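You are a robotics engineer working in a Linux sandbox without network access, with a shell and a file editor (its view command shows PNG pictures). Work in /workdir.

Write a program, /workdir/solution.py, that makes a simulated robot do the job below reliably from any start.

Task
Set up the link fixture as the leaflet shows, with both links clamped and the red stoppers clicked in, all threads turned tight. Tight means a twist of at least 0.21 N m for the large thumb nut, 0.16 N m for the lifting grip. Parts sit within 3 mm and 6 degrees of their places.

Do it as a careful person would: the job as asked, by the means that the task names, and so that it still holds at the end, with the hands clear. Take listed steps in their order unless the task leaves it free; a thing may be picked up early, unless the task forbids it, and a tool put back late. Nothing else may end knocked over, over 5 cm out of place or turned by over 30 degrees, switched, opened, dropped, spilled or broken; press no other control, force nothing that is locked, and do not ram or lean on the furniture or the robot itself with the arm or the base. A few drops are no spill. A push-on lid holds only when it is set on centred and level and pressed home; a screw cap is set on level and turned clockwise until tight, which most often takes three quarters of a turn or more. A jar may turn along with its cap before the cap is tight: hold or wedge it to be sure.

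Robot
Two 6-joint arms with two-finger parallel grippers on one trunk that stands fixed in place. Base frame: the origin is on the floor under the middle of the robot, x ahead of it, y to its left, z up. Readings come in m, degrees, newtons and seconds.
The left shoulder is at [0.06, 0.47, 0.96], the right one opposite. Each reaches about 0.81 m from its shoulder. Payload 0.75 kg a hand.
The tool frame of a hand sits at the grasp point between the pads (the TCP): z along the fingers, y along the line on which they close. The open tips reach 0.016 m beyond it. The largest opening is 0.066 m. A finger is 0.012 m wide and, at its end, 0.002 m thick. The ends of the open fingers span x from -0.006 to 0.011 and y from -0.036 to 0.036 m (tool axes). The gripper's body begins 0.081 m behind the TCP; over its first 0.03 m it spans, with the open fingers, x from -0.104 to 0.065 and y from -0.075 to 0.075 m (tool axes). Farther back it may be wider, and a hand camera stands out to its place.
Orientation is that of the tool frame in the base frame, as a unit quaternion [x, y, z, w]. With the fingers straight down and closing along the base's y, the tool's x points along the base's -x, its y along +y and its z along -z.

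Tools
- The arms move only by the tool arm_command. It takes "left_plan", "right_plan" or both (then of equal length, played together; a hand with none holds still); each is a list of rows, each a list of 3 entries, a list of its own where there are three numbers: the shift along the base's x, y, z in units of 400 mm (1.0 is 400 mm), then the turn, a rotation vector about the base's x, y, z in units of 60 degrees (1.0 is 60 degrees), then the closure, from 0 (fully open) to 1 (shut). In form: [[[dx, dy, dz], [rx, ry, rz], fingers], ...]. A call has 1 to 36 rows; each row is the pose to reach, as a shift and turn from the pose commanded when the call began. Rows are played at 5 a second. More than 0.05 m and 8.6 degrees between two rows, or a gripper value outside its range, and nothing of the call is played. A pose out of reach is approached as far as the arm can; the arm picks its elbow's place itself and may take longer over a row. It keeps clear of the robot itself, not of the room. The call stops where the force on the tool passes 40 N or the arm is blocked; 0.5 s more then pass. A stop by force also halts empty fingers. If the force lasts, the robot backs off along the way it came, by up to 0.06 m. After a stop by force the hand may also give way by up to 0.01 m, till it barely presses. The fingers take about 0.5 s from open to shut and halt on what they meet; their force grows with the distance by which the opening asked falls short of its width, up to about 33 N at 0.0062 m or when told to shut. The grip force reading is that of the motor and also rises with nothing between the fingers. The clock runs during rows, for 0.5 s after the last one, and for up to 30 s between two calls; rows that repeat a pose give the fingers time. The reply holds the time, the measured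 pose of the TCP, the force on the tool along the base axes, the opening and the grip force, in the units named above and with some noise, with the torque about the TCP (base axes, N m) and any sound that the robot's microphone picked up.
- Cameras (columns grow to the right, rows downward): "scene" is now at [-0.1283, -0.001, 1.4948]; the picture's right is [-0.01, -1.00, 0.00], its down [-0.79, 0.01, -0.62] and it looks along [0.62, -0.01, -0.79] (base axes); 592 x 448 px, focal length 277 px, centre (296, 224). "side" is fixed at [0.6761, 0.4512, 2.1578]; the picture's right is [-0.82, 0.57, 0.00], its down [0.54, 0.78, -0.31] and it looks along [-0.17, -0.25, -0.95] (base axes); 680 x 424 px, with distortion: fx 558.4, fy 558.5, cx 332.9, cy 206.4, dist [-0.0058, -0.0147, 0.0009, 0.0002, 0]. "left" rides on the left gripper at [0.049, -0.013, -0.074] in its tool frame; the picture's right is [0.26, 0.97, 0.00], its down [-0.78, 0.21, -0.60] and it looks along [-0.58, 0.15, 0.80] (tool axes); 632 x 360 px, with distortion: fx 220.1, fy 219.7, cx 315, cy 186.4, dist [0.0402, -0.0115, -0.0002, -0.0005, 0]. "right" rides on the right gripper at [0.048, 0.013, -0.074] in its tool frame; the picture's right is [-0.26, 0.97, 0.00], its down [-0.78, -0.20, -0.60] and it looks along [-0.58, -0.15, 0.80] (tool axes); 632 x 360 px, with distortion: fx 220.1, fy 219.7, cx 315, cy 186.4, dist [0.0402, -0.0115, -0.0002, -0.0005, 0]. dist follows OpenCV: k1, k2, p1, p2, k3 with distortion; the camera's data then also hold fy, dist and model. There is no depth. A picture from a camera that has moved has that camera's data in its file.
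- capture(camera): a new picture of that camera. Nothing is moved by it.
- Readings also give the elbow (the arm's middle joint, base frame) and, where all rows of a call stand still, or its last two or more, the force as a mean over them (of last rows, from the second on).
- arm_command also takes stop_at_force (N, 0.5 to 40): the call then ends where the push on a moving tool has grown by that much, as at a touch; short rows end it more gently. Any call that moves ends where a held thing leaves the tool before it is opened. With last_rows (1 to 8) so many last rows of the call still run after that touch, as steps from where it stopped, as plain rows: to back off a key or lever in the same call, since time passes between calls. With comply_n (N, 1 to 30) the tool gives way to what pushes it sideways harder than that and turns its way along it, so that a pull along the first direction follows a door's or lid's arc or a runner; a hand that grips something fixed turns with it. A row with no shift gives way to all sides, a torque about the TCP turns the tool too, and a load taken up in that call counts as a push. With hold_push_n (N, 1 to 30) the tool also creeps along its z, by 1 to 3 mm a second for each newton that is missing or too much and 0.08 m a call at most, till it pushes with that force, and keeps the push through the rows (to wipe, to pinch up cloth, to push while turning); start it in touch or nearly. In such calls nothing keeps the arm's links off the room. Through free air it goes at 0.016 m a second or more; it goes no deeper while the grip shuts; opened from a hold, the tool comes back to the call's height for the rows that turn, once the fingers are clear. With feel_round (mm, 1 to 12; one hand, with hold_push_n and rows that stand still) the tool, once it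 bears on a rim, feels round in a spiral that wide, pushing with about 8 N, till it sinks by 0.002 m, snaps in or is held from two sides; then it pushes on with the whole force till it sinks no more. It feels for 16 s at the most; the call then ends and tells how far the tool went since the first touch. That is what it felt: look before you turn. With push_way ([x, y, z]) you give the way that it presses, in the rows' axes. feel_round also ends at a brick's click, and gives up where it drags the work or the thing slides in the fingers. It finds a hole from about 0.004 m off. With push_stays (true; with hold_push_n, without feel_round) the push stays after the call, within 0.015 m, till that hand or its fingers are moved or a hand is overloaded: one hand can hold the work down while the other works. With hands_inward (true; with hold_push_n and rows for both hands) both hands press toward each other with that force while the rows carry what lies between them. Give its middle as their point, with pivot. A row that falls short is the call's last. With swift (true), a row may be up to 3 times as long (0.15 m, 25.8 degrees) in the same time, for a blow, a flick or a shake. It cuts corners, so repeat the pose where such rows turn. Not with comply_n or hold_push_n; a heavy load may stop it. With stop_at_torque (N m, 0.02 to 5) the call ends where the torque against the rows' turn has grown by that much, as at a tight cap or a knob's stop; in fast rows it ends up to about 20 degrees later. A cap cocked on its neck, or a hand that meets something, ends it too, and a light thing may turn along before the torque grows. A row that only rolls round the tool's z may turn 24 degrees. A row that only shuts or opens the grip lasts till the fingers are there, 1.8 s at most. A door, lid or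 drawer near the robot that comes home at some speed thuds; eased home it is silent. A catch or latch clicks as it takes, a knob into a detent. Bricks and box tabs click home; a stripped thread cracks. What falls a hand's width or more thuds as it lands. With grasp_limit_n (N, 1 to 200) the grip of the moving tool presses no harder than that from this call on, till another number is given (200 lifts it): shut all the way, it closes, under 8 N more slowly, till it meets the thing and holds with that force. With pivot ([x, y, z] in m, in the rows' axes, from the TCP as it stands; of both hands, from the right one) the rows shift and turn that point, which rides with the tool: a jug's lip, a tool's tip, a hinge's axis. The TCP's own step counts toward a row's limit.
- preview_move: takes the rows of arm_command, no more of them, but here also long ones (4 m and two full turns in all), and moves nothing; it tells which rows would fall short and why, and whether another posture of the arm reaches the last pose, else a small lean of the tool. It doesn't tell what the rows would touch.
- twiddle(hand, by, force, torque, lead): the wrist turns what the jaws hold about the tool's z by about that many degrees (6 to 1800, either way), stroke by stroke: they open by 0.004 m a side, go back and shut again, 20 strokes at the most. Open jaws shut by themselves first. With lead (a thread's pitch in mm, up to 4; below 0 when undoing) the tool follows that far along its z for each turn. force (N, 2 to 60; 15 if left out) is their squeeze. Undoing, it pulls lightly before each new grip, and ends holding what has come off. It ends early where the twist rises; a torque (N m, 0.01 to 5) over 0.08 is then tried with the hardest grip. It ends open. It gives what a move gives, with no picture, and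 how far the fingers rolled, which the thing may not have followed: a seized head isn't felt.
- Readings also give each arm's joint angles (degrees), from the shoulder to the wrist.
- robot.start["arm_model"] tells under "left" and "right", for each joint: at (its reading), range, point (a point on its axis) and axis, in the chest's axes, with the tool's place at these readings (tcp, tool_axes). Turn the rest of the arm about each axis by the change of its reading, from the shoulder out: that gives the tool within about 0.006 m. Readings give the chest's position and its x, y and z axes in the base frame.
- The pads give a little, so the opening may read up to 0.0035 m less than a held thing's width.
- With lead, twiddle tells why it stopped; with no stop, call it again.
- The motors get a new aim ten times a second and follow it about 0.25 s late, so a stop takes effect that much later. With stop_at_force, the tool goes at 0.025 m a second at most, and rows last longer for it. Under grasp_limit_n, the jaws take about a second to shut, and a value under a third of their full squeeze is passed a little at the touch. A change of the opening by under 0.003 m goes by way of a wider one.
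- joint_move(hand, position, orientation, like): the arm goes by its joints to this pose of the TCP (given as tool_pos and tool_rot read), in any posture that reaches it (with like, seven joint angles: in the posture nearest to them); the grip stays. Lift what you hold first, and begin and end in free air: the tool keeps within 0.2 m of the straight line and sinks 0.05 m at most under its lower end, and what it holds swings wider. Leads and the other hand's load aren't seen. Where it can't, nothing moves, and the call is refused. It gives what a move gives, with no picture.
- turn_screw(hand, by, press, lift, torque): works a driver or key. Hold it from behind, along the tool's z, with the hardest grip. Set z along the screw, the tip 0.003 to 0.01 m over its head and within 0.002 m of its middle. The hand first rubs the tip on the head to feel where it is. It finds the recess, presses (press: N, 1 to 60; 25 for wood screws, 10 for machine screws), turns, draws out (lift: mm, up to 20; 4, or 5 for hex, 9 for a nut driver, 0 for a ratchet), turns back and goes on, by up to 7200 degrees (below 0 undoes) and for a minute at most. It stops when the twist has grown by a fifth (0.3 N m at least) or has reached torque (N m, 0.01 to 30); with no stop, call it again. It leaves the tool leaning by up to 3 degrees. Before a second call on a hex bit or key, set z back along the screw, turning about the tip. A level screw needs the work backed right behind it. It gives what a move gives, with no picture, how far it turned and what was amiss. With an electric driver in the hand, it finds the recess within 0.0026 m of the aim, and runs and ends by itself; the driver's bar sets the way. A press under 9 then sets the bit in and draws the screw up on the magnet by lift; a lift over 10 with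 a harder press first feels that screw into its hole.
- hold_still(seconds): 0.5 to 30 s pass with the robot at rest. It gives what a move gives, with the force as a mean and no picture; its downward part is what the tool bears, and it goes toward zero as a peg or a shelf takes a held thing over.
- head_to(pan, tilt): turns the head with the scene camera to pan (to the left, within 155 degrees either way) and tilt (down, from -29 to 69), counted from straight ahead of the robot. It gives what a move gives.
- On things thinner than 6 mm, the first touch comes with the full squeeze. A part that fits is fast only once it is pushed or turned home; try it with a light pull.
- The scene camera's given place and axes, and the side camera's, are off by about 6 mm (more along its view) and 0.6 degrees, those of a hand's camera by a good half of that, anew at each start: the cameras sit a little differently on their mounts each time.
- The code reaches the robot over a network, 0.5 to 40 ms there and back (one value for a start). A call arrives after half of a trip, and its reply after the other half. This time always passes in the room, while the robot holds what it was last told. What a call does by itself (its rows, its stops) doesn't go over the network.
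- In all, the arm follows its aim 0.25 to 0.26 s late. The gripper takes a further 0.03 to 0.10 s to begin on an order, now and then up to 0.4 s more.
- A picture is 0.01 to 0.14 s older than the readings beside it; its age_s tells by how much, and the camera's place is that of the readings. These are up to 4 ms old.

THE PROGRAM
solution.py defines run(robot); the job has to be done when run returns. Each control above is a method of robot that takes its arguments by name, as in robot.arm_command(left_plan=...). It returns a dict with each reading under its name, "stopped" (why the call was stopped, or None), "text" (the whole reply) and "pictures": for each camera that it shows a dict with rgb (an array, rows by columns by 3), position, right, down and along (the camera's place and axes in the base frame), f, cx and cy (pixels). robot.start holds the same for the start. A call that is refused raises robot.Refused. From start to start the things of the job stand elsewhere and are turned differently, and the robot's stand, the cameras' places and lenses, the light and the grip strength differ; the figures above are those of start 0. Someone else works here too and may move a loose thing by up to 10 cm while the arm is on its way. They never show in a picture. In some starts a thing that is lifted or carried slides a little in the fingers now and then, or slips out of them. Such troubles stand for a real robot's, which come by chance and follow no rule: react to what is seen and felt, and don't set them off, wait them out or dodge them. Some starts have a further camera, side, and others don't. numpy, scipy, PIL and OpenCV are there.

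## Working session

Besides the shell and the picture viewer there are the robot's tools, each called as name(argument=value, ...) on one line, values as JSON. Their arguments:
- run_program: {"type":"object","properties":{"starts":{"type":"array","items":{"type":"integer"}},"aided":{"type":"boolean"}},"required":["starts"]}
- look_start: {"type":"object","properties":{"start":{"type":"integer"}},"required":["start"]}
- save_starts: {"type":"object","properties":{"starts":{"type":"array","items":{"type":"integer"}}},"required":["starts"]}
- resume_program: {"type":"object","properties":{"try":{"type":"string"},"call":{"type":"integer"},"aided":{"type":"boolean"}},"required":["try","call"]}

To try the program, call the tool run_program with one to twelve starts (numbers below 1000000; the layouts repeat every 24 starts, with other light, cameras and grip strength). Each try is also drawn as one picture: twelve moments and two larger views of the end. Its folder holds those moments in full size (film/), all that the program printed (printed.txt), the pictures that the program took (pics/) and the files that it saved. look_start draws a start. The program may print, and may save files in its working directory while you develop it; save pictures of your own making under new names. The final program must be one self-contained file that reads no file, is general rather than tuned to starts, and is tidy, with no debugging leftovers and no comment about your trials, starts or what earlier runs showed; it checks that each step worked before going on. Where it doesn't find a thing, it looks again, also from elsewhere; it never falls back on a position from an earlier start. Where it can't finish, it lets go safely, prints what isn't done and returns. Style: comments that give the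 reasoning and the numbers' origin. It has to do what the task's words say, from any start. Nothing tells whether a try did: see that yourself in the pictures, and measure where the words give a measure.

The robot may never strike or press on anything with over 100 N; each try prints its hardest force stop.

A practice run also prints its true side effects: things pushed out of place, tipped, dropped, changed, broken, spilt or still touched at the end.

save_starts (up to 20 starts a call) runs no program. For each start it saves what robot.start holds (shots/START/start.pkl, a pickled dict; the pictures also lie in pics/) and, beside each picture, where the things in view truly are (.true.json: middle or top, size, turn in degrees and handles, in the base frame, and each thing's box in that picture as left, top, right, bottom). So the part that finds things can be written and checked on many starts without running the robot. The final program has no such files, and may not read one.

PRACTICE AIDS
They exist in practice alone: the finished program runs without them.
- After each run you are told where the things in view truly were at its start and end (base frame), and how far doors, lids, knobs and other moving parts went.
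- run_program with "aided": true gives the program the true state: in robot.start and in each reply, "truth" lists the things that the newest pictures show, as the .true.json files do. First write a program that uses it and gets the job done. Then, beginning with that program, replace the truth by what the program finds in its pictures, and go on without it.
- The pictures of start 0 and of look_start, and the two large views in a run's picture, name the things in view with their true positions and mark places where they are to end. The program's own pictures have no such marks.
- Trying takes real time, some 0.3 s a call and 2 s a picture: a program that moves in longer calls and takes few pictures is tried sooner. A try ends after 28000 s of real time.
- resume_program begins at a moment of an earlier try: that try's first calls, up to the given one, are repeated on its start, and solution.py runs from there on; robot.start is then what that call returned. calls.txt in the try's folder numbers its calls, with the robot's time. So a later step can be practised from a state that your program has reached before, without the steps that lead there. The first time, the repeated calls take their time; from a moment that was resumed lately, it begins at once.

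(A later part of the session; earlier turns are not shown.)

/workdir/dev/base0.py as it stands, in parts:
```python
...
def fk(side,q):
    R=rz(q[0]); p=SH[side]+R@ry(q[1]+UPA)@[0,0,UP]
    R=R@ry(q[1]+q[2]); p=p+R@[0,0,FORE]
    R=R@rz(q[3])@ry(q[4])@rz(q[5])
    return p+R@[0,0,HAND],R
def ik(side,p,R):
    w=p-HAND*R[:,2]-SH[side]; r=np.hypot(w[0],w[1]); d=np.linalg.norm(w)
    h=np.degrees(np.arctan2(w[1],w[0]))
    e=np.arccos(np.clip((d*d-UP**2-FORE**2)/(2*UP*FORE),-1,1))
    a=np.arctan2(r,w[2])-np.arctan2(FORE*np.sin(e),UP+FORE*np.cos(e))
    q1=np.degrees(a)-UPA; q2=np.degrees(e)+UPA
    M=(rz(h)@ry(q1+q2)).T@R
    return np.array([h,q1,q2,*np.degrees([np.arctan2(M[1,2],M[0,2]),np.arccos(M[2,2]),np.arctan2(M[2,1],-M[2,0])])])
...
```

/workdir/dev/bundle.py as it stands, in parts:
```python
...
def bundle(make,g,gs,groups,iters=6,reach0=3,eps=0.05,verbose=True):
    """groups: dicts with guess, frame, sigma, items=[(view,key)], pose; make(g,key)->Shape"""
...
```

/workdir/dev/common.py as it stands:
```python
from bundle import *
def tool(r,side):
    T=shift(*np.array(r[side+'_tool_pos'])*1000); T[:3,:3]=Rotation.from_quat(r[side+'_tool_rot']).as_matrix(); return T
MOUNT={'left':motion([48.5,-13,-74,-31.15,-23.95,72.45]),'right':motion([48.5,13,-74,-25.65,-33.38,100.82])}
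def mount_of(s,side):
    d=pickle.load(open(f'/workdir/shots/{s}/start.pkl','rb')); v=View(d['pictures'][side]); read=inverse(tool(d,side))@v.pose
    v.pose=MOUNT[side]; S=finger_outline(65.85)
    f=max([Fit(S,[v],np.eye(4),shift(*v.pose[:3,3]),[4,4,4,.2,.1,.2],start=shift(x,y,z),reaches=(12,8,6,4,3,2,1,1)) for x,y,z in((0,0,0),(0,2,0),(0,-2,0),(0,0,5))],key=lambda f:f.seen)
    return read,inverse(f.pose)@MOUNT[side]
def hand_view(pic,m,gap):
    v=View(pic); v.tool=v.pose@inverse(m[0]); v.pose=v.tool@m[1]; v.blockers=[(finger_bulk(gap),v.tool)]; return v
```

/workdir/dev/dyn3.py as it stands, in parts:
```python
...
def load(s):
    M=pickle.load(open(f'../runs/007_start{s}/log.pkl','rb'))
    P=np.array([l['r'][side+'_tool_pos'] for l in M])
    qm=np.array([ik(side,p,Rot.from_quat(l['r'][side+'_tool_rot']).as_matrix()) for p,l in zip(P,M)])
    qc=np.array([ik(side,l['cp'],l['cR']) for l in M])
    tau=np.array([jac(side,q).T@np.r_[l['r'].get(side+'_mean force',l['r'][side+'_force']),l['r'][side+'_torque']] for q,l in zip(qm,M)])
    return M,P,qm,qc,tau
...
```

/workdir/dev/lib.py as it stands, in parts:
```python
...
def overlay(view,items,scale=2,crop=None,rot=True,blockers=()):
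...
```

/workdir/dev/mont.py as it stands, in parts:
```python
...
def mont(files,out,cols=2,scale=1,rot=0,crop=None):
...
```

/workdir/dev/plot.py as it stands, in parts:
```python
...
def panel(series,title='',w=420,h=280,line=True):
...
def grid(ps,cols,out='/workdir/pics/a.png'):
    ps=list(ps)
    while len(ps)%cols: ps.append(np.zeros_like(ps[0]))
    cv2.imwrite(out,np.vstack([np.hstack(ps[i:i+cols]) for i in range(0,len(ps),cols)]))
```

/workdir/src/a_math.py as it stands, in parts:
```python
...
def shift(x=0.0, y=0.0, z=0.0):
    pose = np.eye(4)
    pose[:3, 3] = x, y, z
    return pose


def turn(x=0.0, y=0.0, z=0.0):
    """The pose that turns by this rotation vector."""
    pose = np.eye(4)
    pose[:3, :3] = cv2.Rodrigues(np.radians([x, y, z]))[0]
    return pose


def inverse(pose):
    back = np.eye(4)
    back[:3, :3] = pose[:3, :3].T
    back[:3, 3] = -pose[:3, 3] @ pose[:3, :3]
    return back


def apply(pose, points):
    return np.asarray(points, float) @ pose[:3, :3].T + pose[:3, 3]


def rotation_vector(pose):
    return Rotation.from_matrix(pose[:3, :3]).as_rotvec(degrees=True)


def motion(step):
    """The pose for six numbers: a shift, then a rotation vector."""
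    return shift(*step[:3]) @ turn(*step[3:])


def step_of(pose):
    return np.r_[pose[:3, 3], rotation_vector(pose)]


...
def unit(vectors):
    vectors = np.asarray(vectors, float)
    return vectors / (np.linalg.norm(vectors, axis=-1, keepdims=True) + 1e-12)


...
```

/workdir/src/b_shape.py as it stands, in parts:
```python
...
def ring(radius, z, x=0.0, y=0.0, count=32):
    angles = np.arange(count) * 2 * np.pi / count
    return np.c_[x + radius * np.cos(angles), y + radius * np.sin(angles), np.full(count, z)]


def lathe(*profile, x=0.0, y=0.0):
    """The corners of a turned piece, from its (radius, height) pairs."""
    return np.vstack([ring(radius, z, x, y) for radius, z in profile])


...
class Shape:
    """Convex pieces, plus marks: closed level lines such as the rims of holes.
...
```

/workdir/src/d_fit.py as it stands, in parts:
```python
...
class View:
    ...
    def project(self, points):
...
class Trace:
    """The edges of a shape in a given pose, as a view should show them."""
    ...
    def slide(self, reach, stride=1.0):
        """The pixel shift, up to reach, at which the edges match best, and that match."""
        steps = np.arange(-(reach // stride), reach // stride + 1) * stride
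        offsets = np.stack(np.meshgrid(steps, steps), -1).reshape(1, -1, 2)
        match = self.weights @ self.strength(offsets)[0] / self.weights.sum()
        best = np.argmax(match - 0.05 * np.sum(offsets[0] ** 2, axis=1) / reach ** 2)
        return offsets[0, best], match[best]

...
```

View /workdir/pics/a.png

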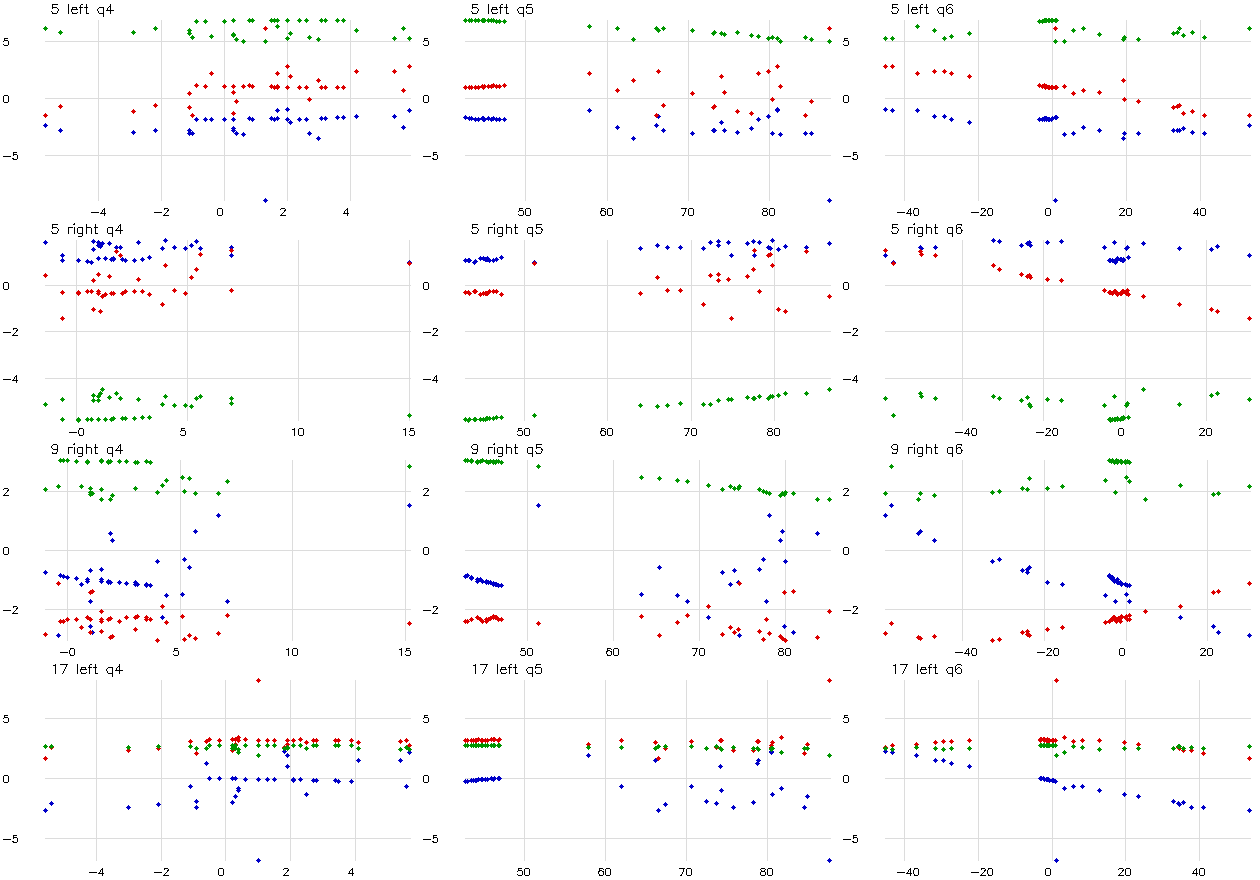

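```bash
cd /workdir/dev; export OMP_NUM_THREADS=1 OPENBLAS_NUM_THREADS=1; cat > err3.py <<'E'
from common import *
from scipy.optimize import least_squares
import base0
D=pickle.load(open('plate2.pkl','rb'))
def FK(side,q):
    p,R=base0.fk(side,q); T=shift(*p*1000); T[:3,:3]=R; return T
for s in (5,9,17):
  for side in MOUNT:
    d=[x for x in D if x['s']==s and x['side']==side and x['match']>0.62]
    for e in d: e['q']=base0.ik(side,e['tool'][:3,3]/1000,e['tool'][:3,:3])
    for mode in (0,1):
      def res(x,full=False):
        P=shift(x[0],x[1],760)@turn(z=0); r=[]
        for e in d:
            T=P@inverse(e['pose'])@e['tool']; M=FK(side,e['q']+x[3:9])
            if mode: M[:3,3]=FK(side,e['q']+x[15:21])[:3,3]
            M=shift(z=x[2])@M@motion(x[9:15])
            r.append(np.r_[T[:3,3]-M[:3,3],rotation_vector(T@inverse(M))])
        r=np.array(r)
        return r if full else np.r_[(r/[.3,.3,.3,.06,.06,.06]).ravel(),x[2]/10,x[3:9]/3,x[9:12]/1,x[12:15]/.3,x[15:]/2]
      o=least_squares(res,np.r_[545,15,np.zeros(19)],loss='soft_l1'); r=res(o.x,True)
      print(s,side,len(d),o.x[:3],o.x[3:9],o.x[9:15],o.x[15:],'\n        mad',1.5*np.median(abs(r[:20]),0),'stair sd',r[-15:].std(0))
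E
time python err3.py
```

```text
5 left 38 [548.2   24.22  -3.57] [-0.67  0.13  0.    2.95  1.01  4.12] [ 1.25  1.4   0.94 -0.07 -0.25  0.02] [0. 0. 0. 0. 0. 0.] 
        mad [0.63 0.47 0.87 0.11 0.13 0.14] stair sd [0.11 0.22 0.15 0.02 0.04 0.03]
5 left 38 [544.59  19.15  -3.03] [-0.56  0.67  0.67  3.01 -0.16  4.16] [ 1.3   0.37  1.23 -0.01 -0.3   0.02] [-0.9   0.14  0.05  1.91  0.74  0.  ] 
        mad [0.36 0.4  0.88 0.11 0.12 0.13] stair sd [0.11 0.23 0.15 0.02 0.04 0.02]
5 right 38 [552.28  18.75  -4.55] [ 0.69  0.15 -0.43 -2.02 -0.32 -3.69] [ 0.18 -0.03  0.23 -0.04  0.2  -0.02] [0. 0. 0. 0. 0. 0.] 
        mad [0.22 0.22 0.38 0.05 0.07 0.02] stair sd [0.16 0.08 0.12 0.01 0.06 0.02]
5 right 38 [552.34  18.7   -4.73] [ 0.7  -0.13 -0.13 -2.02 -0.35 -3.68] [ 0.18 -0.04  0.2  -0.04  0.2  -0.02] [ 0.68  0.14 -0.44 -2.02 -0.32 -0.  ] 
        mad [0.23 0.21 0.38 0.04 0.07 0.02] stair sd [0.16 0.08 0.12 0.01 0.06 0.02]
9 left 38 [548.52  20.48  -5.13] [-0.68 -0.16  0.16  2.17  0.64 -0.86] [-1.49 -1.04 -0.07 -0.05  0.02 -0.01] [0. 0. 0. 0. 0. 0.] 
        mad [0.19 0.17 0.27 0.07 0.07 0.03] stair sd [0.16 0.15 0.13 0.04 0.05 0.02]
9 left 38 [547.75  19.77  -5.21] [-0.62  0.15  0.15  2.17  0.34 -0.82] [-1.47 -1.23 -0.08 -0.03  0.01 -0.01] [-0.72 -0.18  0.18  2.    0.65  0.  ] 
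        mad [0.25 0.19 0.26 0.07 0.07 0.03] stair sd [0.16 0.15 0.12 0.04 0.05 0.01]
9 right 40 [560.03  21.97  -1.16] [-0.7   0.32 -0.4   2.12 -2.29  0.82] [-0.55 -0.68  1.21  0.05  0.09  0.01] [0. 0. 0. 0. 0. 0.] 
        mad [0.12 0.26 0.28 0.11 0.06 0.05] stair sd [0.18 0.14 0.14 0.03 0.04 0.03]
9 right 40 [560.15  21.87  -3.  ] [-0.58  0.01  0.01  2.09 -2.36  0.93] [-0.42 -0.66  0.68  0.07  0.05  0.01] [-0.75  0.21 -0.43  2.26 -2.3   0.  ] 
        mad [0.12 0.28 0.37 0.1  0.06 0.05] stair sd [0.17 0.14 0.14 0.03 0.04 0.03]
17 left 38 [540.55  22.76  -4.78] [ 0.02  0.1  -0.03  0.48  3.18  2.41] [-0.26  1.94  0.2   0.12 -0.02  0.02] [0. 0. 0. 0. 0. 0.] 
        mad [0.21 0.3  0.54 0.07 0.09 0.06] stair sd [0.12 0.14 0.12 0.02 0.02 0.01]
17 left 38 [538.89  20.34  -5.37] [0.01 0.41 0.41 0.5  2.49 2.4 ] [-0.22  1.37  0.07  0.14 -0.07  0.02] [-0.06  0.05  0.   -0.07  3.04 -0.  ] 
        mad [0.14 0.4  0.49 0.1  0.08 0.04] stair sd [0.12 0.12 0.12 0.02 0.02 0.02]
17 right 36 [545.97  20.73  -1.75] [-0.05  0.2   0.05 -0.17  1.45  1.56] [-1.2   0.1   1.73  0.23 -0.24  0.01] [0. 0. 0. 0. 0. 0.] 
        mad [0.33 0.35 0.27 0.08 0.06 0.03] stair sd [0.14 0.12 0.13 0.04 0.05 0.02]
17 right 36 [544.93  21.69  -4.31] [-0.05  0.18  0.18 -0.18  1.36  1.56] [-1.01  0.36  0.61  0.22 -0.27  0.01] [-0.02  0.03  0.11  0.17  1.32  0.  ] 
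        mad [0.26 0.24 0.25 0.08 0.06 0.02] stair sd [0.13 0.12 0.13 0.04 0.05 0.02]
real	0m27.391s
user	0m27.297s
sys	0m0.049s
```

```bash
cd /workdir/dev; export OMP_NUM_THREADS=1 OPENBLAS_NUM_THREADS=1; cat > parts1.py <<'E'
from common import *
def drum(r,z0,z1,c=0.6): return lathe((r-c,z0),(r,z0+c),(r,z1-c),(r-c,z1))
def cyl(r,z0,z1): return lathe((r,z0),(r,z1))
def pin(g,k=0):
    R,H,rs,z0,z1,rp,zn,rt,cb,ch=g
    return Shape([lathe((rs-cb,0),(rs,ch),(rs,z0+1)),cyl(R,z0,z1),lathe((rp,z1-1),(rp,zn),(rt,H))])
def ball(g,k=0):
    R,H,rs,z0,z1,rn,rb,cb,ch=g; a=np.radians(np.arange(-78.75,90,11.25))
    return Shape([lathe((rs-cb,0),(rs,ch),(rs,z0+1)),cyl(R,z0,z1),cyl(rn,z1-1,H-rb),lathe(*zip(rb*np.cos(a),H-rb+rb*np.sin(a)))])
def stopper(g,k=0):
    R,H,rs,z0,cb,ch=g
    return Shape([lathe((rs-cb,0),(rs,ch),(rs,z0+1)),cyl(R,z0,H)])
def bar(g,k=0):
    L,W,H,x,r=g
    return Shape([box(L,W,0,H)],[ring(r,H,x),ring(r,H,-x)])
def strap(g,k=0):
    L,W,H,x0,xh,r1,r2,xn,zn=g
    P=[(x,y,z) for y in (-W/2,W/2) for x,z in ((x0,0),(x0,H),(xn,H),(x0-L,zn),(x0-L,0))]
    return Shape([P],[ring(r1,H),ring(r2,H,xh)])
def washer(g,k=0):
    R,H,r=g; return Shape([cyl(R,0,H)],[ring(r,H)])
def nut(g,k=0):
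    R,H,r,z0,rh=g; return Shape([cyl(R,z0,H),cyl(rh,0,z0+1)],[ring(r,H)])
def grip(g,k=0):
    R,H,z0,zc,rt,rn,rf,zf=g; return Shape([lathe((R,z0),(R,zc),(rt,H)),cyl(rn,1,z0+1),cyl(rf,0,zf)])
JOBS={'pin':(pin,[9,37,4.75,13,25,4,33,2.5,1,1.5],[.3,.3]+[2]*8,(6,8,10),(348,277,740),0),
'heel':(pin,[10,51,4.75,13,41,3.6,47,2.2,1,1.5],[.3,.3]+[2]*8,(22,24,26),(464,362,740),0),
'ball':(ball,[9,51,4.75,13,27,2.5,7.8,1,1.5],[.3,.3]+[2]*7,(14,16,18),(352,38,740),0),
'link':(bar,[80,36,16,27,4.3],[.01,.3,.3,2,2],(30,32,34),(532,508,740),-14),
'strap':(strap,[102,24,12,48,38,4.5,4.5,-38,5],[.01,.3,.3,3,.1,2,2,3,3],(39,41,43),(361,-48,740),113),
'stopper':(stopper,[9,19,4.7,7,1,1.5],[.1,.3,2,2,2,2],(47,49,51),(442,-54,740),0),
'washer':(washer,[11.5,5,4.5],[.01,.3,2],(55,57,59),(390,-246,756),0),
'block':(bar,[40,25,25,11,3.4],[.01,.3,.3,2,2],(63,65,67),(442,-359,740),158),
'grip':(grip,[14,48,30,45,11,7,10,8],[.01,3,3,3,2,2,2,3],(71,73,75),(380,-410,740),0),
'nut':(nut,[15,16,4,5,9],[.01,.01,2,2,2],(79,81,83),(590,-410,740),0)}
if __name__=='__main__':
  L=pickle.load(open('/workdir/runs/005_start0/log.pkl','rb')); M={side:mount_of(0,side) for side in MOUNT}; ims=[]
  for name in sys.argv[1:]:
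    make,g,gs,idx,p,yaw=JOBS[name]; S=make(g); groups=[]
    if name in('grip','nut'): p=(*L[idx[0]-1]['cp'][:2]*1000,740)
    for i in idx:
        side=L[i]['cap']; v=hand_view(L[i]['r']['pictures'][side],M[side],65.9); T=shift(*p)@turn(z=yaw); c=apply(T,S.middle); best=None
        for dz in (-12,-6,0,6,12):
            T1=shift(*unit(c-v.pose[:3,3])*dz)@T; o,m=Trace(v,S,T1).slide(40,2); c1=apply(T1,S.middle)
            T1=shift(*v.pose[:3,:2]@o*apply(inverse(v.pose),c1)[2]/220)@T1
            f=Fit(S,[v],T,shift(*c),[10,10,10,3,3,3],start=T1,reaches=(6,4,3,2,2,1.4,1,1))
            if best is None or f.match>best.match: best=f
        groups.append(dict(guess=T,frame=shift(*c),sigma=[10,10,10,3,3,3],items=[(v,0)],pose=best.pose))
    print(name); g=bundle(make,g,gs,groups,iters=10,reach0=4); S=make(g); print([G['step'].round(1).tolist() for G in groups])
    for G in groups:
        v=G['items'][0][0]; c=v.project(apply(G['pose'],S.middle)); k=1 if name in('link','strap') else 2; h=120/k
        ims.append(overlay(v,[(S,G['pose'])],k,(*(c-h),*(c+h))))
  mont(ims,'../pics/a.png',6)
E
time python parts1.py pin heel ball link strap stopper washer block grip nut
```

```text
pin
g [9.02, 36.95, 4.94, 14.34, 25.41, 3.99, 33.63, 2.58, 0.79, 1.83] 
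sd [0.19 0.29 0.16 0.49 0.34 0.1  0.6  0.1  0.46 0.84] rms 0.269 match 0.56 last 0.05
[[2.4, 1.7, -1.6, 0.2, -1.4, -0.1], [-0.0, -0.5, -0.9, -1.4, 0.2, 0.4], [0.2, -0.6, -1.0, -1.4, 0.3, 0.4]]
heel
g [9.99, 50.95, 5.22, 13.74, 41.51, 4.08, 48.1, 2.71, 0.51, 1.96] 
sd [0.17 0.29 0.41 0.59 0.31 0.11 0.55 0.1  0.46 1.59] rms 0.261 match 0.61 last 0.03
[[-0.0, 2.9, -0.1, 1.3, 0.4, 0.0], [-0.2, -0.6, -1.6, -0.8, 0.4, 0.2], [0.8, -2.2, -1.2, -1.3, -0.5, 0.5]]
ball
g [8.97, 50.98, 5.04, 14.57, 26.29, 2.78, 8.1, 1.11, 2.15] 
sd [0.18 0.29 0.23 0.71 0.51 0.23 0.17 0.67 1.03] rms 0.242 match 0.65 last 0.02
[[3.2, 4.2, -1.8, 1.5, -0.4, 0.1], [0.9, 1.6, -3.7, 1.5, 1.0, 0.2], [1.3, -0.1, -3.3, 0.8, 1.8, 0.2]]
link
g [80.0, 36.59, 14.87, 26.99, 4.66] 
sd [0.01 0.08 0.13 0.05 0.03] rms 0.256 match 0.69 last 0.05
[[-1.2, 1.0, -0.6, 0.8, -1.0, 4.2], [-0.7, -1.5, -0.3, -1.3, 0.0, 3.6], [0.1, -2.0, 0.3, -1.7, -0.9, 3.2]]
strap
g [102.0, 23.81, 11.57, 49.7, 38.04, 4.59, 4.52, -33.76, 4.42] 
sd [0.01 0.07 0.08 0.11 0.08 0.05 0.07 0.23 0.09] rms 0.178 match 0.84 last 0.01
[[1.6, -10.3, -0.5, -1.5, -0.2, -2.3], [0.1, -6.5, -4.5, -0.9, 1.6, -1.5], [-4.6, -1.9, -2.7, -0.6, 3.2, -0.6]]
stopper
g [9.0, 18.9, 4.51, 9.24, 1.3, 1.68] 
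sd [0.1  0.29 0.29 0.33 0.44 0.6 ] rms 0.262 match 0.74 last 0.03
[[2.5, -6.8, -4.3, -3.8, -0.3, 0.3], [1.1, -2.8, -6.4, -0.3, 0.1, 0.1], [-2.9, 1.2, -6.0, 1.5, 2.2, 0.4]]
washer
g [11.5, 5.28, 4.55] 
sd [0.01 0.1  0.06] rms 0.27 match 0.59 last 0.0
[[0.7, -5.4, -2.0, -0.8, 5.8, -0.6], [0.6, 0.3, -6.6, -1.5, 3.5, 0.1], [0.7, 10.9, -1.9, 1.2, 3.5, -0.5]]
block
g [40.0, 24.94, 24.72, 11.03, 3.4] 
sd [0.01 0.06 0.11 0.06 0.04] rms 0.181 match 0.8 last 0.0
[[-1.7, -2.5, -0.4, -1.2, 1.5, -1.9], [-1.5, 3.1, -4.3, 0.8, 1.9, -1.4], [2.5, 11.4, 0.8, 2.8, 1.6, -0.1]]
grip
g [14.0, 46.47, 32.8, 43.33, 11.37, 9.4, 10.07, 10.59] 
sd [0.01 0.59 0.78 0.67 0.4  0.1  0.08 0.34] rms 0.24 match 0.67 last 0.03
[[-2.3, -10.9, 9.5, -1.3, 2.6, 0.0], [-2.8, -5.3, 3.7, 0.3, -0.3, -1.6], [1.4, 0.5, 7.8, 2.7, 1.3, 1.7]]
nut
g [15.0, 16.0, 4.3, 4.98, 8.96] 
sd [0.01 0.01 0.06 0.09 0.22] rms 0.179 match 0.83 last 0.01
[[8.4, 7.0, -3.1, -1.8, 2.5, 0.5], [10.2, 11.5, -5.8, 0.4, 2.4, -0.0], [10.5, 18.6, -4.3, 1.9, 2.2, -0.6]]
real	0m25.091s
user	0m24.796s
sys	0m0.648s
```

View /workdir/pics/a.png

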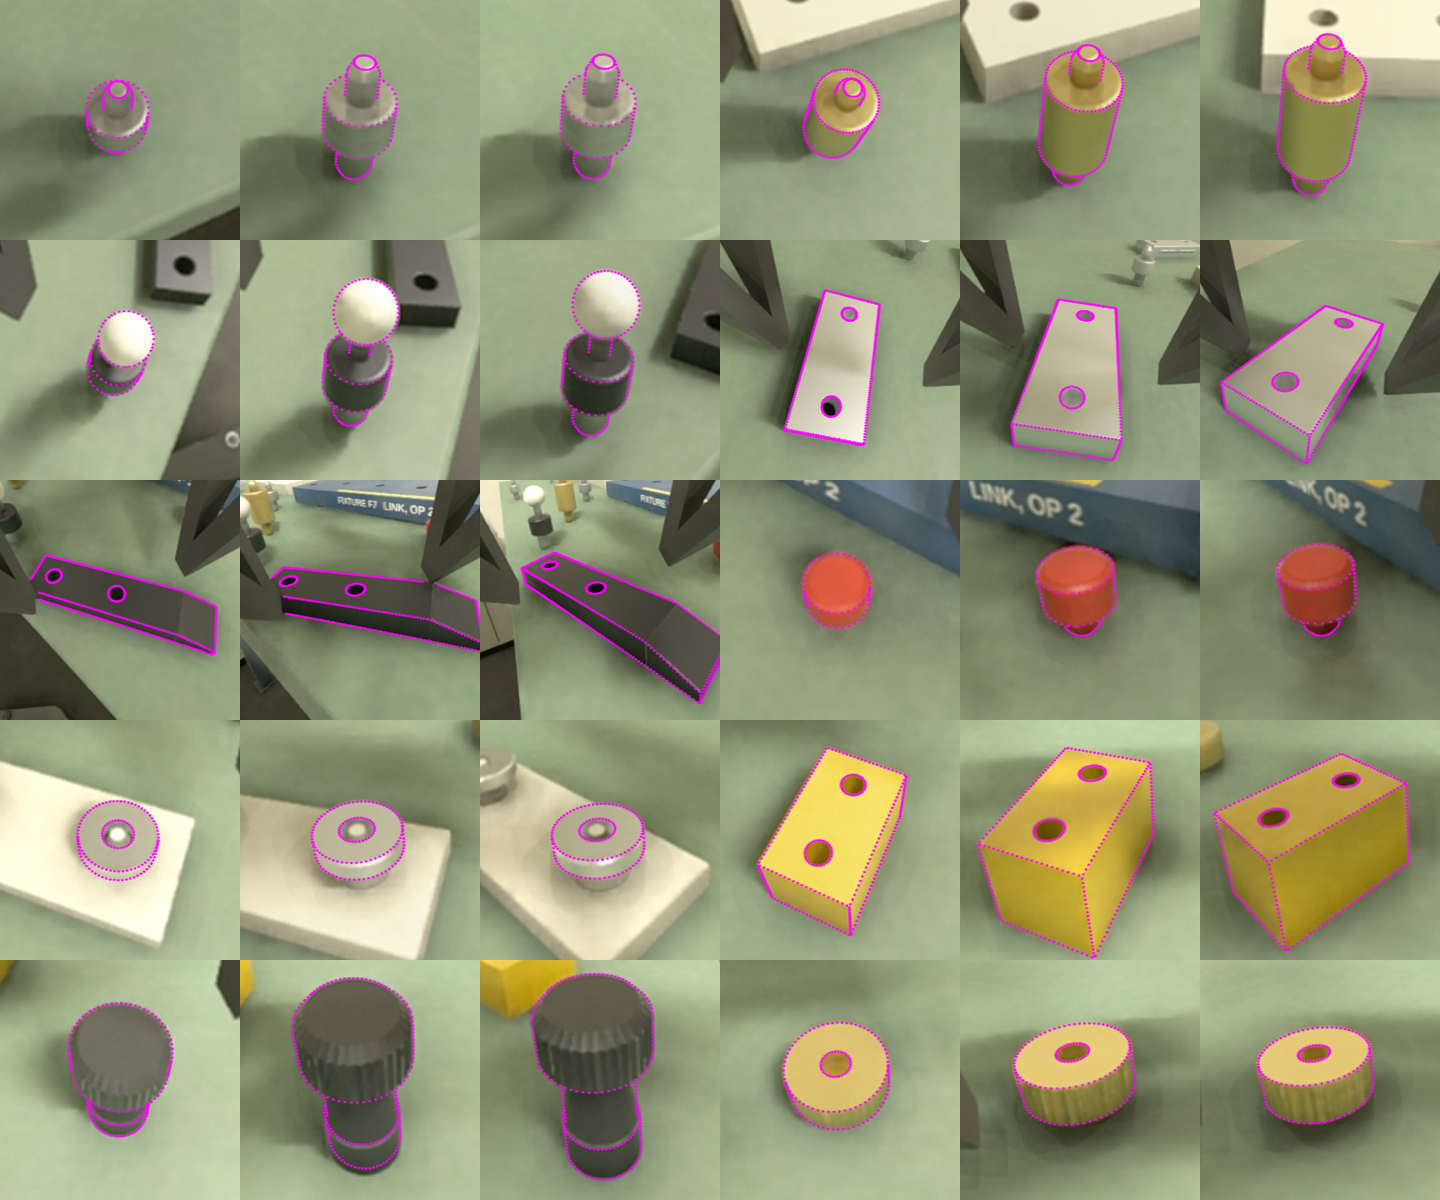

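```bash
cd /workdir/dev; export OMP_NUM_THREADS=1 OPENBLAS_NUM_THREADS=1; cat > ../src/e_kin.py <<'E'
# ----------------------------------------------------------------------------
# Kinematics of one arm, from its shoulder. All of it works on stacks of poses.
# The lengths are those of robot.start["arm_model"].
# ----------------------------------------------------------------------------

UPPER_ARM = np.hypot(300.0, 59.55)
ELBOW_KINK = np.degrees(np.arctan2(59.55, 300.0))
FOREARM = 300.0
HAND = 199.8


def hinge(axis, angles):
    """The poses that turn by these angles about the x (0), y (1) or z (2) axis."""
    angles = np.radians(angles)
    poses = np.tile(np.eye(4), (*np.shape(angles), 1, 1))
    i, j = (axis + 1) % 3, (axis + 2) % 3
    poses[..., i, i] = poses[..., j, j] = np.cos(angles)
    poses[..., j, i], poses[..., i, j] = np.sin(angles), -np.sin(angles)
    return poses


def link_frames(joints):
    """The frames after each of the six joints, then the tool's."""
    q = np.moveaxis(np.asarray(joints, float), -1, 0)
    waist = hinge(2, q[0])
    upper = waist @ hinge(1, q[1] + ELBOW_KINK)
    elbow = upper @ shift(z=UPPER_ARM) @ hinge(1, q[2] - ELBOW_KINK)
    forearm = elbow @ shift(z=FOREARM) @ hinge(2, q[3])
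    wrist = forearm @ hinge(1, q[4])
    flange = wrist @ hinge(2, q[5])
    return waist, upper, elbow, forearm, wrist, flange, flange @ shift(z=HAND)


def pose_of(joints):
    return link_frames(joints)[-1]


def joints_for(poses):
    """The elbow-up joint angles; a pose out of reach gives a straight elbow."""
    x, y, z = np.moveaxis(poses[..., :3, 3] - HAND * poses[..., :3, 2], -1, 0)
    bend = np.arccos(np.clip((x * x + y * y + z * z - UPPER_ARM ** 2 - FOREARM ** 2)
                             / (2 * UPPER_ARM * FOREARM), -1, 1))
    slope = (np.arctan2(np.hypot(x, y), z)
             - np.arctan2(FOREARM * np.sin(bend), UPPER_ARM + FOREARM * np.cos(bend)))
    waist, slope, bend = np.degrees([np.arctan2(y, x), slope, bend])
    rest = hinge(1, -slope - bend) @ hinge(2, -waist) @ poses
    wrist = np.degrees([np.arctan2(rest[..., 1, 2], rest[..., 0, 2]),
                        np.arccos(np.clip(rest[..., 2, 2], -1, 1)),
                        np.arctan2(rest[..., 2, 1], -rest[..., 2, 0])])
    return np.stack([waist, slope - ELBOW_KINK, bend + ELBOW_KINK, *wrist], -1)


def torques_for(joints, wrench):
    """The joint torques (N m) that make this force (N) and torque (N m) at the TCP."""
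    *frames, tool = link_frames(joints)
    return np.stack([np.sum(frame[..., :3, axis] * (
        np.cross(tool[..., :3, 3] - frame[..., :3, 3], wrench[:3]) / 1000 + wrench[3:]), -1)
        for frame, axis in zip(frames, (2, 1, 1, 2, 1, 2))], -1)


E
cat > dyn4.py <<'E'
from common import *
from plot import *
R=[]
for run in ('007_start0','007_start9'):
  L=pickle.load(open(f'../runs/{run}/log.pkl','rb'))
  for l in L:
    if 'side' not in l: continue
    C=shift(*l['cp']*1000); C[:3,:3]=l['cR']; B=shift(-60,470,-960)
    c=joints_for(B@C); q=joints_for(B@tool(l['r'],'right')); w=np.r_[l['r']['right_force'],l['r']['right_torque']]
    R.append(np.r_[c,q,torques_for(q,w)])
R=np.array(R); ps=[]
for j in range(6):
    e=R[:,6+j]-R[:,j]; t=R[:,12+j]; ps.append(panel([(e[:262],t[:262]),(e[262:],t[262:])],f'j{j} torque vs err',line=False))
    print(j,np.polyfit(e[:262],t[:262],1),np.polyfit(e[-84:-44],t[-84:-44],1),np.polyfit(e[-41:],t[-41:],1))
grid(ps,3)
print(L[0]['r']['text'])
E
python dyn4.py
```

```text
0 [ 0.74 -0.04] [1.78 0.31] [1.89 0.49]
1 [ 0.41 -0.45] [ -2.82 -10.79] [-0.71 -3.68]
2 [ 0.35 -0.12] [ 2.1  -4.91] [ 2.31 -4.44]
3 [ 0.01 -0.  ] [ 0.07 -0.08] [ 0.25 -0.18]
4 [ 0.45 -0.01] [1.02 0.2 ] [-0.35 -0.24]
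5 [0.01 0.  ] [ 0.02 -0.02] [ 0. -0.]
time_s: 1.9
left_tool_pos: [0.3782, 0.1788, 0.9961]
left_tool_rot: [0.001, 1.0, 0.003, -0.004]
left_force: [0.2, 0.0, -0.4]
left_torque: [0.06, 0.0, -0.04]
left_finger_gap: 0.0659
left_grip_force: 0.1
left_joint angles: [42.4, 15.1, 0.0, 82.2, 0.1, 83.3, 42.3]
left_elbow: [0.1607, 0.377, 1.2393]
right_tool_pos: [0.6959, -0.4691, 0.9112]
right_tool_rot: [0.001, 0.974, -0.002, 0.227]
right_force: [-4.8, -0.2, 0.0]
right_torque: [0.0, 0.11, -0.03]
right_finger_gap: 0.0662
right_grip_force: 0.0
right_joint angles: [0.2, 43.9, 0.0, 54.7, -0.3, 55.2, 0.3]
right_elbow: [0.313, -0.4674, 1.1344]
chest position: [-0.0002, -0.0001, 0.9598]
chest axes: [[1.0, -0.0001, 0.0], [0.0001, 1.0, 0.0], [0.0, 0.0, 1.0]]
head pan, tilt: [-2.8, 49.7]
```

View /workdir/pics/a.png

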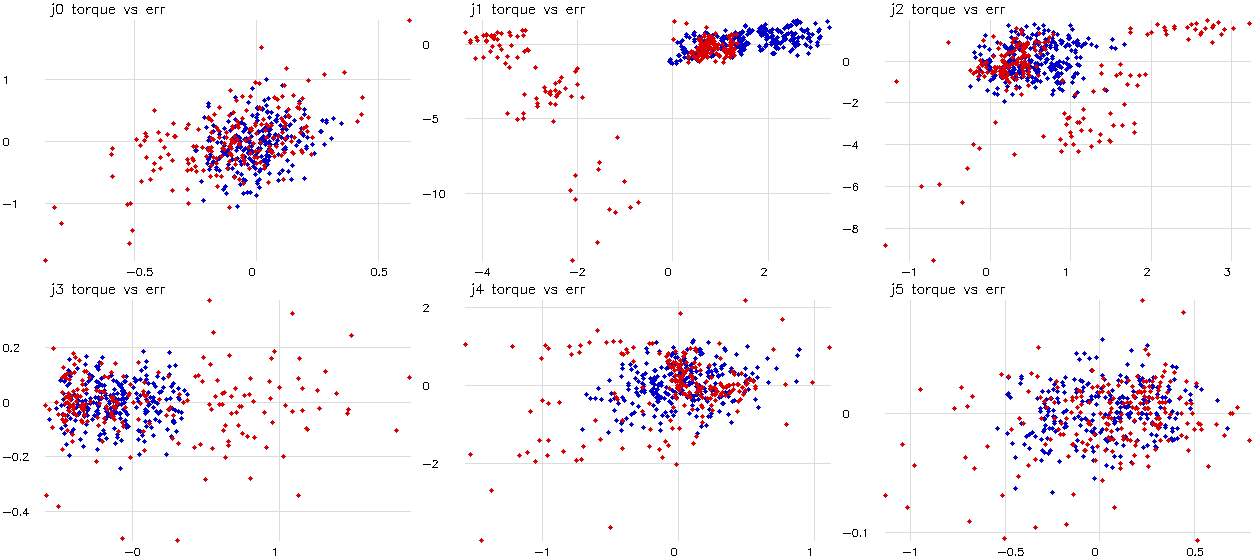

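```bash
cd /workdir/dev; export OMP_NUM_THREADS=1 OPENBLAS_NUM_THREADS=1; python - <<'E'
from common import *
L=[l for l in pickle.load(open('../runs/007_start9/log.pkl','rb')) if 'side' in l]
for l in L[-88:-72]+L[-44:-30]:
    C=shift(*l['cp']*1000); C[:3,:3]=l['cR']; B=shift(-60,470,-960)
    c=joints_for(B@C); q=joints_for(B@tool(l['r'],'right')); w=np.r_[l['r']['right_force'],0,0,0]
    print(q-c,torques_for(q,w),w[:3],l['r'].get('right_mean force'),l['r']['right_torque'],tool(l['r'],'right')[:3,3],l['r']['stopped'] and 'STOP')
E
```

```text
[-0.03  0.51  0.44  0.    0.31 -0.08] [ 0.01 -0.38  0.6   0.    0.59  0.  ] [-4.   0.4  1.4] None [0.02, 0.1, 0.04] [ 695.8 -529.9  830.9] None
[-0.03  0.44 -0.15 -0.19  0.39  0.17] [-0.44 -0.68 -0.62 -0.08 -0.27  0.  ] [ 1.1 -0.8  0.7] None [0.02, 0.1, 0.0] [ 698.1 -530.5  765.4] None
[-0.09 -2.04  0.39 -0.03  0.77  0.02] [  0.58 -10.79  -1.98   0.1    1.28   0.  ] [-19.9   2.8  23.1] None [-0.1, 0.41, -0.11] [ 703.  -531.4  754.2] None
[-0.52 -2.1  -0.21 -0.51  0.7   0.29] [ -1.43 -14.99  -4.5   -0.21   0.4    0.  ] [-19.3  -0.4  29.3] [-19.41, -0.36, 29.81] [-0.26, 0.54, -0.21] [ 703.6 -531.   753.7] None
[-0.01 -2.04  0.58  0.05  0.49  0.22] [ 0.14 -9.01 -0.46  0.01  2.   -0.  ] [-22.8   2.4  21.2] [-22.22, 2.8, 22.21] [-0.09, 0.19, -0.17] [ 704.5 -531.6  754.3] None
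[-0.28 -1.58 -0.63 -0.59 -0.06  0.08] [ -0.96 -13.59  -6.16  -0.18  -1.16   0.  ] [-7.3 -0.8 23.3] [-7.57, -0.19, 22.94] [-0.19, 0.28, -0.04] [ 704.  -530.9  754. ] None
[ 0.44 -1.02 -0.34 -0.6  -1.38  0.51] [ 0.63 -8.96 -6.5   0.09 -2.41 -0.  ] [ 7.2  0.3 11.6] [6.32, 0.2, 12.85] [-0.1, -0.27, 0.08] [ 703.1 -530.5  754.4] None
[-0.34 -2.15  0.9  -0.02  0.01  0.1 ] [-0.66 -9.99 -1.1  -0.11  1.63 -0.  ] [-22.4   1.1  22.5] [-21.99, 1.43, 21.75] [-0.16, 0.21, -0.13] [ 706.1 -531.   754.2] None
[ 0.43 -1.34 -0.29  0.24 -0.41 -0.11] [  0.51 -11.12  -5.12   0.15  -0.91  -0.  ] [-5.4  1.3 18.9] [-7.57, 2.3, 19.1] [-0.1, 0.02, -0.08] [ 705.6 -531.   754.3] None
[-0.02 -1.2  -0.71  0.34 -1.45 -1.02] [  0.67 -11.21  -9.44   0.08  -3.91   0.  ] [15.3 -0.4 12.5] [15.43, -0.76, 11.77] [-0.06, -0.06, 0.06] [ 703.5 -530.4  754.7] None
[ 0.28 -1.53  0.66 -0.01 -1.09 -0.18] [ 1.03 -7.81 -3.47  0.18 -0.57 -0.  ] [-4.3  2.  13.5] [-2.69, 0.95, 11.94] [-0.11, -0.11, 0.05] [ 703.9 -530.8  754.7] None
[-0.26 -0.73 -1.31 -0.41 -0.5  -0.34] [ -0.52 -10.55  -8.79  -0.04  -3.61  -0.  ] [13.8 -2.1 11.9] [13.0, -2.27, 12.62] [-0.09, -0.03, 0.06] [ 703.4 -530.3  754.7] None
[ 0.41 -1.15 -0.14  0.37 -0.7  -0.69] [ 0.24 -5.97 -3.91  0.07 -1.3   0.  ] [2.8 0.1 8.4] [2.89, 1.63, 9.67] [-0.06, -0.27, 0.08] [ 700.4 -531.4  754.9] None
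[ 0.36 -1.57  0.07  0.95 -0.27 -0.98] [ 1.08 -8.38 -2.9   0.21 -0.    0.  ] [-8.5  2.5 15.8] [-7.54, 3.77, 15.64] [-0.04, -0.05, 0.03] [ 700.7 -531.8  754.6] None
[-0.28 -0.9  -0.85  0.27  0.11 -0.51] [ -0.34 -11.15  -6.2    0.    -1.71   0.  ] [-0.3 -0.5 17.4] [-1.77, 0.1, 17.81] [-0.14, 0.22, -0.01] [ 700.6 -531.4  754.4] None
[-0.29 -2.47  1.66  1.27 -0.45 -0.6 ] [ 0.22 -4.2  -2.22  0.04 -0.54  0.  ] [-0.6  0.4  6.7] [-24.24, 3.58, 24.9] [-0.06, 0.17, -0.01] [ 703.8 -532.   754.4] STOP
[-0.02  0.02 -1.16  0.58  0.79  0.32] [ 0.23  0.42 -0.84  0.07 -0.9   0.  ] [ 4.8 -0.1 -1.7] None [-0.01, -0.11, -0.01] [ 623.3 -528.7  845.8] None
[-0.07 -3.46  0.6   0.62  0.32  0.29] [ 0.19 -0.94 -0.81  0.06 -0.3  -0.  ] [1.3 0.2 1.3] None [0.0, 0.1, 0.03] [ 626.1 -529.6  800.9] None
[-0.19 -4.14  1.56  0.68  0.14  0.11] [-0.11 -1.09 -0.79 -0.03 -0.24  0.  ] [ 0.9 -0.3  1.6] None [0.0, 0.12, 0.0] [ 625.1 -530.6  767.8] None
[ 0.02 -3.26  1.    0.43  0.18  0.07] [ 0.56 -5.22 -3.61  0.17 -1.   -0.  ] [3.7 0.6 8. ] [3.28, 0.5, 7.29] [-0.08, 0.2, -0.03] [ 617.3 -531.3  756. ] None
[-0.07 -3.09  1.96  0.45 -0.04  0.31] [0.34 1.02 1.36 0.09 0.69 0.  ] [-3.3  1.  -0.6] [-2.99, 0.51, -0.17] [-0.01, -0.1, -0.02] [ 613.6 -535.1  758.7] None
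[-0.45 -3.52  1.42  0.7   0.17 -0.1 ] [ 0.08 -1.42 -1.5   0.02 -0.66 -0.  ] [ 3.1 -0.2  1.4] [2.38, -0.31, 0.59] [0.05, 0.14, 0.0] [ 619.6 -530.4  757.4] None
[-0.1  -2.89  1.29  0.76 -0.26  0.04] [ 0.02 -1.4  -1.27  0.02 -0.49 -0.  ] [ 2.2 -0.2  1.7] [2.52, 0.19, 1.92] [-0.03, -0.17, -0.03] [ 616.9 -530.6  756.4] None
[-0.17 -3.9   2.07  0.74 -0.22  0.06] [ 0.05  0.79  1.86 -0.01  1.19  0.  ] [-6.1  0.8  0.8] [-6.04, 1.07, 1.07] [-0.03, -0.12, -0.01] [ 624.6 -536.2  757.6] None
[-0.59 -2.57  0.3   0.95 -0.01 -0.66] [-0.24 -4.01 -4.53 -0.01 -2.1  -0.  ] [ 9.9 -1.6  3.5] [10.23, -1.7, 3.77] [-0.04, 0.06, 0.04] [ 619.3 -535.8  756.4] None
[-0.36 -3.98  2.01  0.52 -0.02  0.05] [-0.22  0.56  1.36 -0.05  0.86  0.  ] [-4.5  0.1  0.6] [-5.7, 0.48, 1.15] [0.05, -0.01, 0.0] [ 625.6 -530.7  758.8] None
[-0.2  -3.82  1.62  0.93 -0.45  0.06] [ 0.37 -0.46 -0.58  0.11 -0.29 -0.  ] [1.5 0.5 0.3] [0.4, 0.1, 0.76] [-0.03, -0.02, 0.01] [ 625.1 -528.5  758.3] None
[-0.46 -3.13  0.96  1.04  0.44 -0.22] [ 0.04 -4.82 -2.93  0.01 -0.63 -0.  ] [ 1.7 -0.1  7.9] [1.44, 0.15, 8.84] [-0.02, 0.21, -0.03] [ 623.6 -529.5  756. ] None
[-0.5  -2.86  0.94 -0.07 -0.05 -0.14] [-1.48 -3.64 -3.06 -0.38 -1.12 -0.  ] [ 4.5 -3.1  4.7] [4.27, -2.48, 5.4] [-0.1, 0.03, 0.05] [ 623.6 -529.4  756.3] None
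[-0.1  -2.6   1.04  0.66 -0.72  0.11] [ 0.77 -3.28 -3.95  0.22 -1.9   0.  ] [9.3 0.4 2.5] [9.55, -0.53, 2.75] [-0.04, -0.01, 0.04] [ 619.7 -529.2  756.4] None
```

```bash
cd /workdir/dev; export OMP_NUM_THREADS=1 OPENBLAS_NUM_THREADS=1; cat > exp8.py <<'E'
import pickle,time
LOG=[]
DOWN=turn(y=180)
def aim(heading,radius,z,lean,yaw=0):
    return turn(z=heading)@shift(radius,0,z)@turn(z=yaw)@turn(y=180-lean)
class A:
    def __init__(s,robot,side):
        s.robot=robot; s.side=side; s.sg=1 if side=='left' else -1; s.B=shift(60,470*s.sg,960); s.jm(aim(0,320,30,0))
    def jm(s,P):
        T=s.B@P; s.r=s.robot.joint_move(hand=s.side,position=list(T[:3,3]/1000),orientation=list(Rotation.from_matrix(T[:3,:3]).as_quat())); s.c=joints_for(P); s.log('jm')
    def log(s,k): LOG.append(dict(side=s.side,c=s.c,r=s.r,kind=k))
    def go(s,c,step=40,ang=7.5,hold=1,kind='go',**kw):
        for n in range(1,35):
            P=pose_of(s.c+np.linspace(0,1,n+1)[:,None]*(c-s.c))
            d=np.array([step_of(inverse(a)@b) for a,b in zip(P,P[1:])])
            if np.linalg.norm(d[:,:3],axis=1).max()<step and np.linalg.norm(d[:,3:],axis=1).max()<ang: break
        rows=[[list((p[:3,3]-P[0][:3,3])/400),list(rotation_vector(p@inverse(P[0]))/60),0.] for p in P[1:]]
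        s.r=s.robot.arm_command(**{s.side+'_plan':rows+rows[-1:]*hold},**kw); s.c=c; s.log(kind)
    def cap(s,cam=None): LOG.append(dict(cap=cam or s.side,r=s.robot.capture(camera=cam or s.side)))
def run(robot):
    t0=time.time(); arms=[A(robot,s) for s in ('left','right')]; arms[0].cap('scene')
    rng=np.random.default_rng(int(robot.start['left_tool_pos'][0]*1e4))
    for a in arms:
        for h,r,z,lean,yaw in ((0,330,-10,5,0),(-28,340,-10,5,0),(-55,400,-10,5,0),(-58,540,-10,5,20),(-42,560,-10,10,0),(-22,530,-10,10,0),(2,520,-10,10,0),(8,480,-10,10,-70),(-15,560,-10,0,-110),(-40,600,-10,0,-110),(-60,580,-10,10,70),(-25,450,-10,10,75)):
            if a.sg<0: h-=4
            a.go(joints_for(aim(h*a.sg,r-10*(r>590),z,lean,yaw*a.sg)),step=90,ang=16,swift=True); a.cap()
        for i in range(7):
            while True:
                P=aim(a.sg*rng.uniform(-60,-25),rng.uniform(330,700),rng.uniform(-75,-55),rng.uniform(-20,45),rng.uniform(-70,70)); q=joints_for(P)
                if q[2]>32 and 22<q[4]<120 and P[0,3]<560: break
            a.go(joints_for(shift(z=40)@P),step=90,ang=16,swift=True,kind='far')
            a.go(joints_for(P),step=15,kind='down'); a.go(joints_for(shift(z=-5)@P),step=3,kind='down2'); a.go(joints_for(shift(z=50)@P),step=20,kind='up')
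        a.go(joints_for(aim(0,320,30,0)))
    pickle.dump(LOG,open('log.pkl','wb')); pickle.dump(robot.start,open('start.pkl','wb')); print('wall',t0,time.time()-t0)
E
cat ../src/a_math.py ../src/e_kin.py exp8.py > ../solution.py
```

```text
(no output)
```

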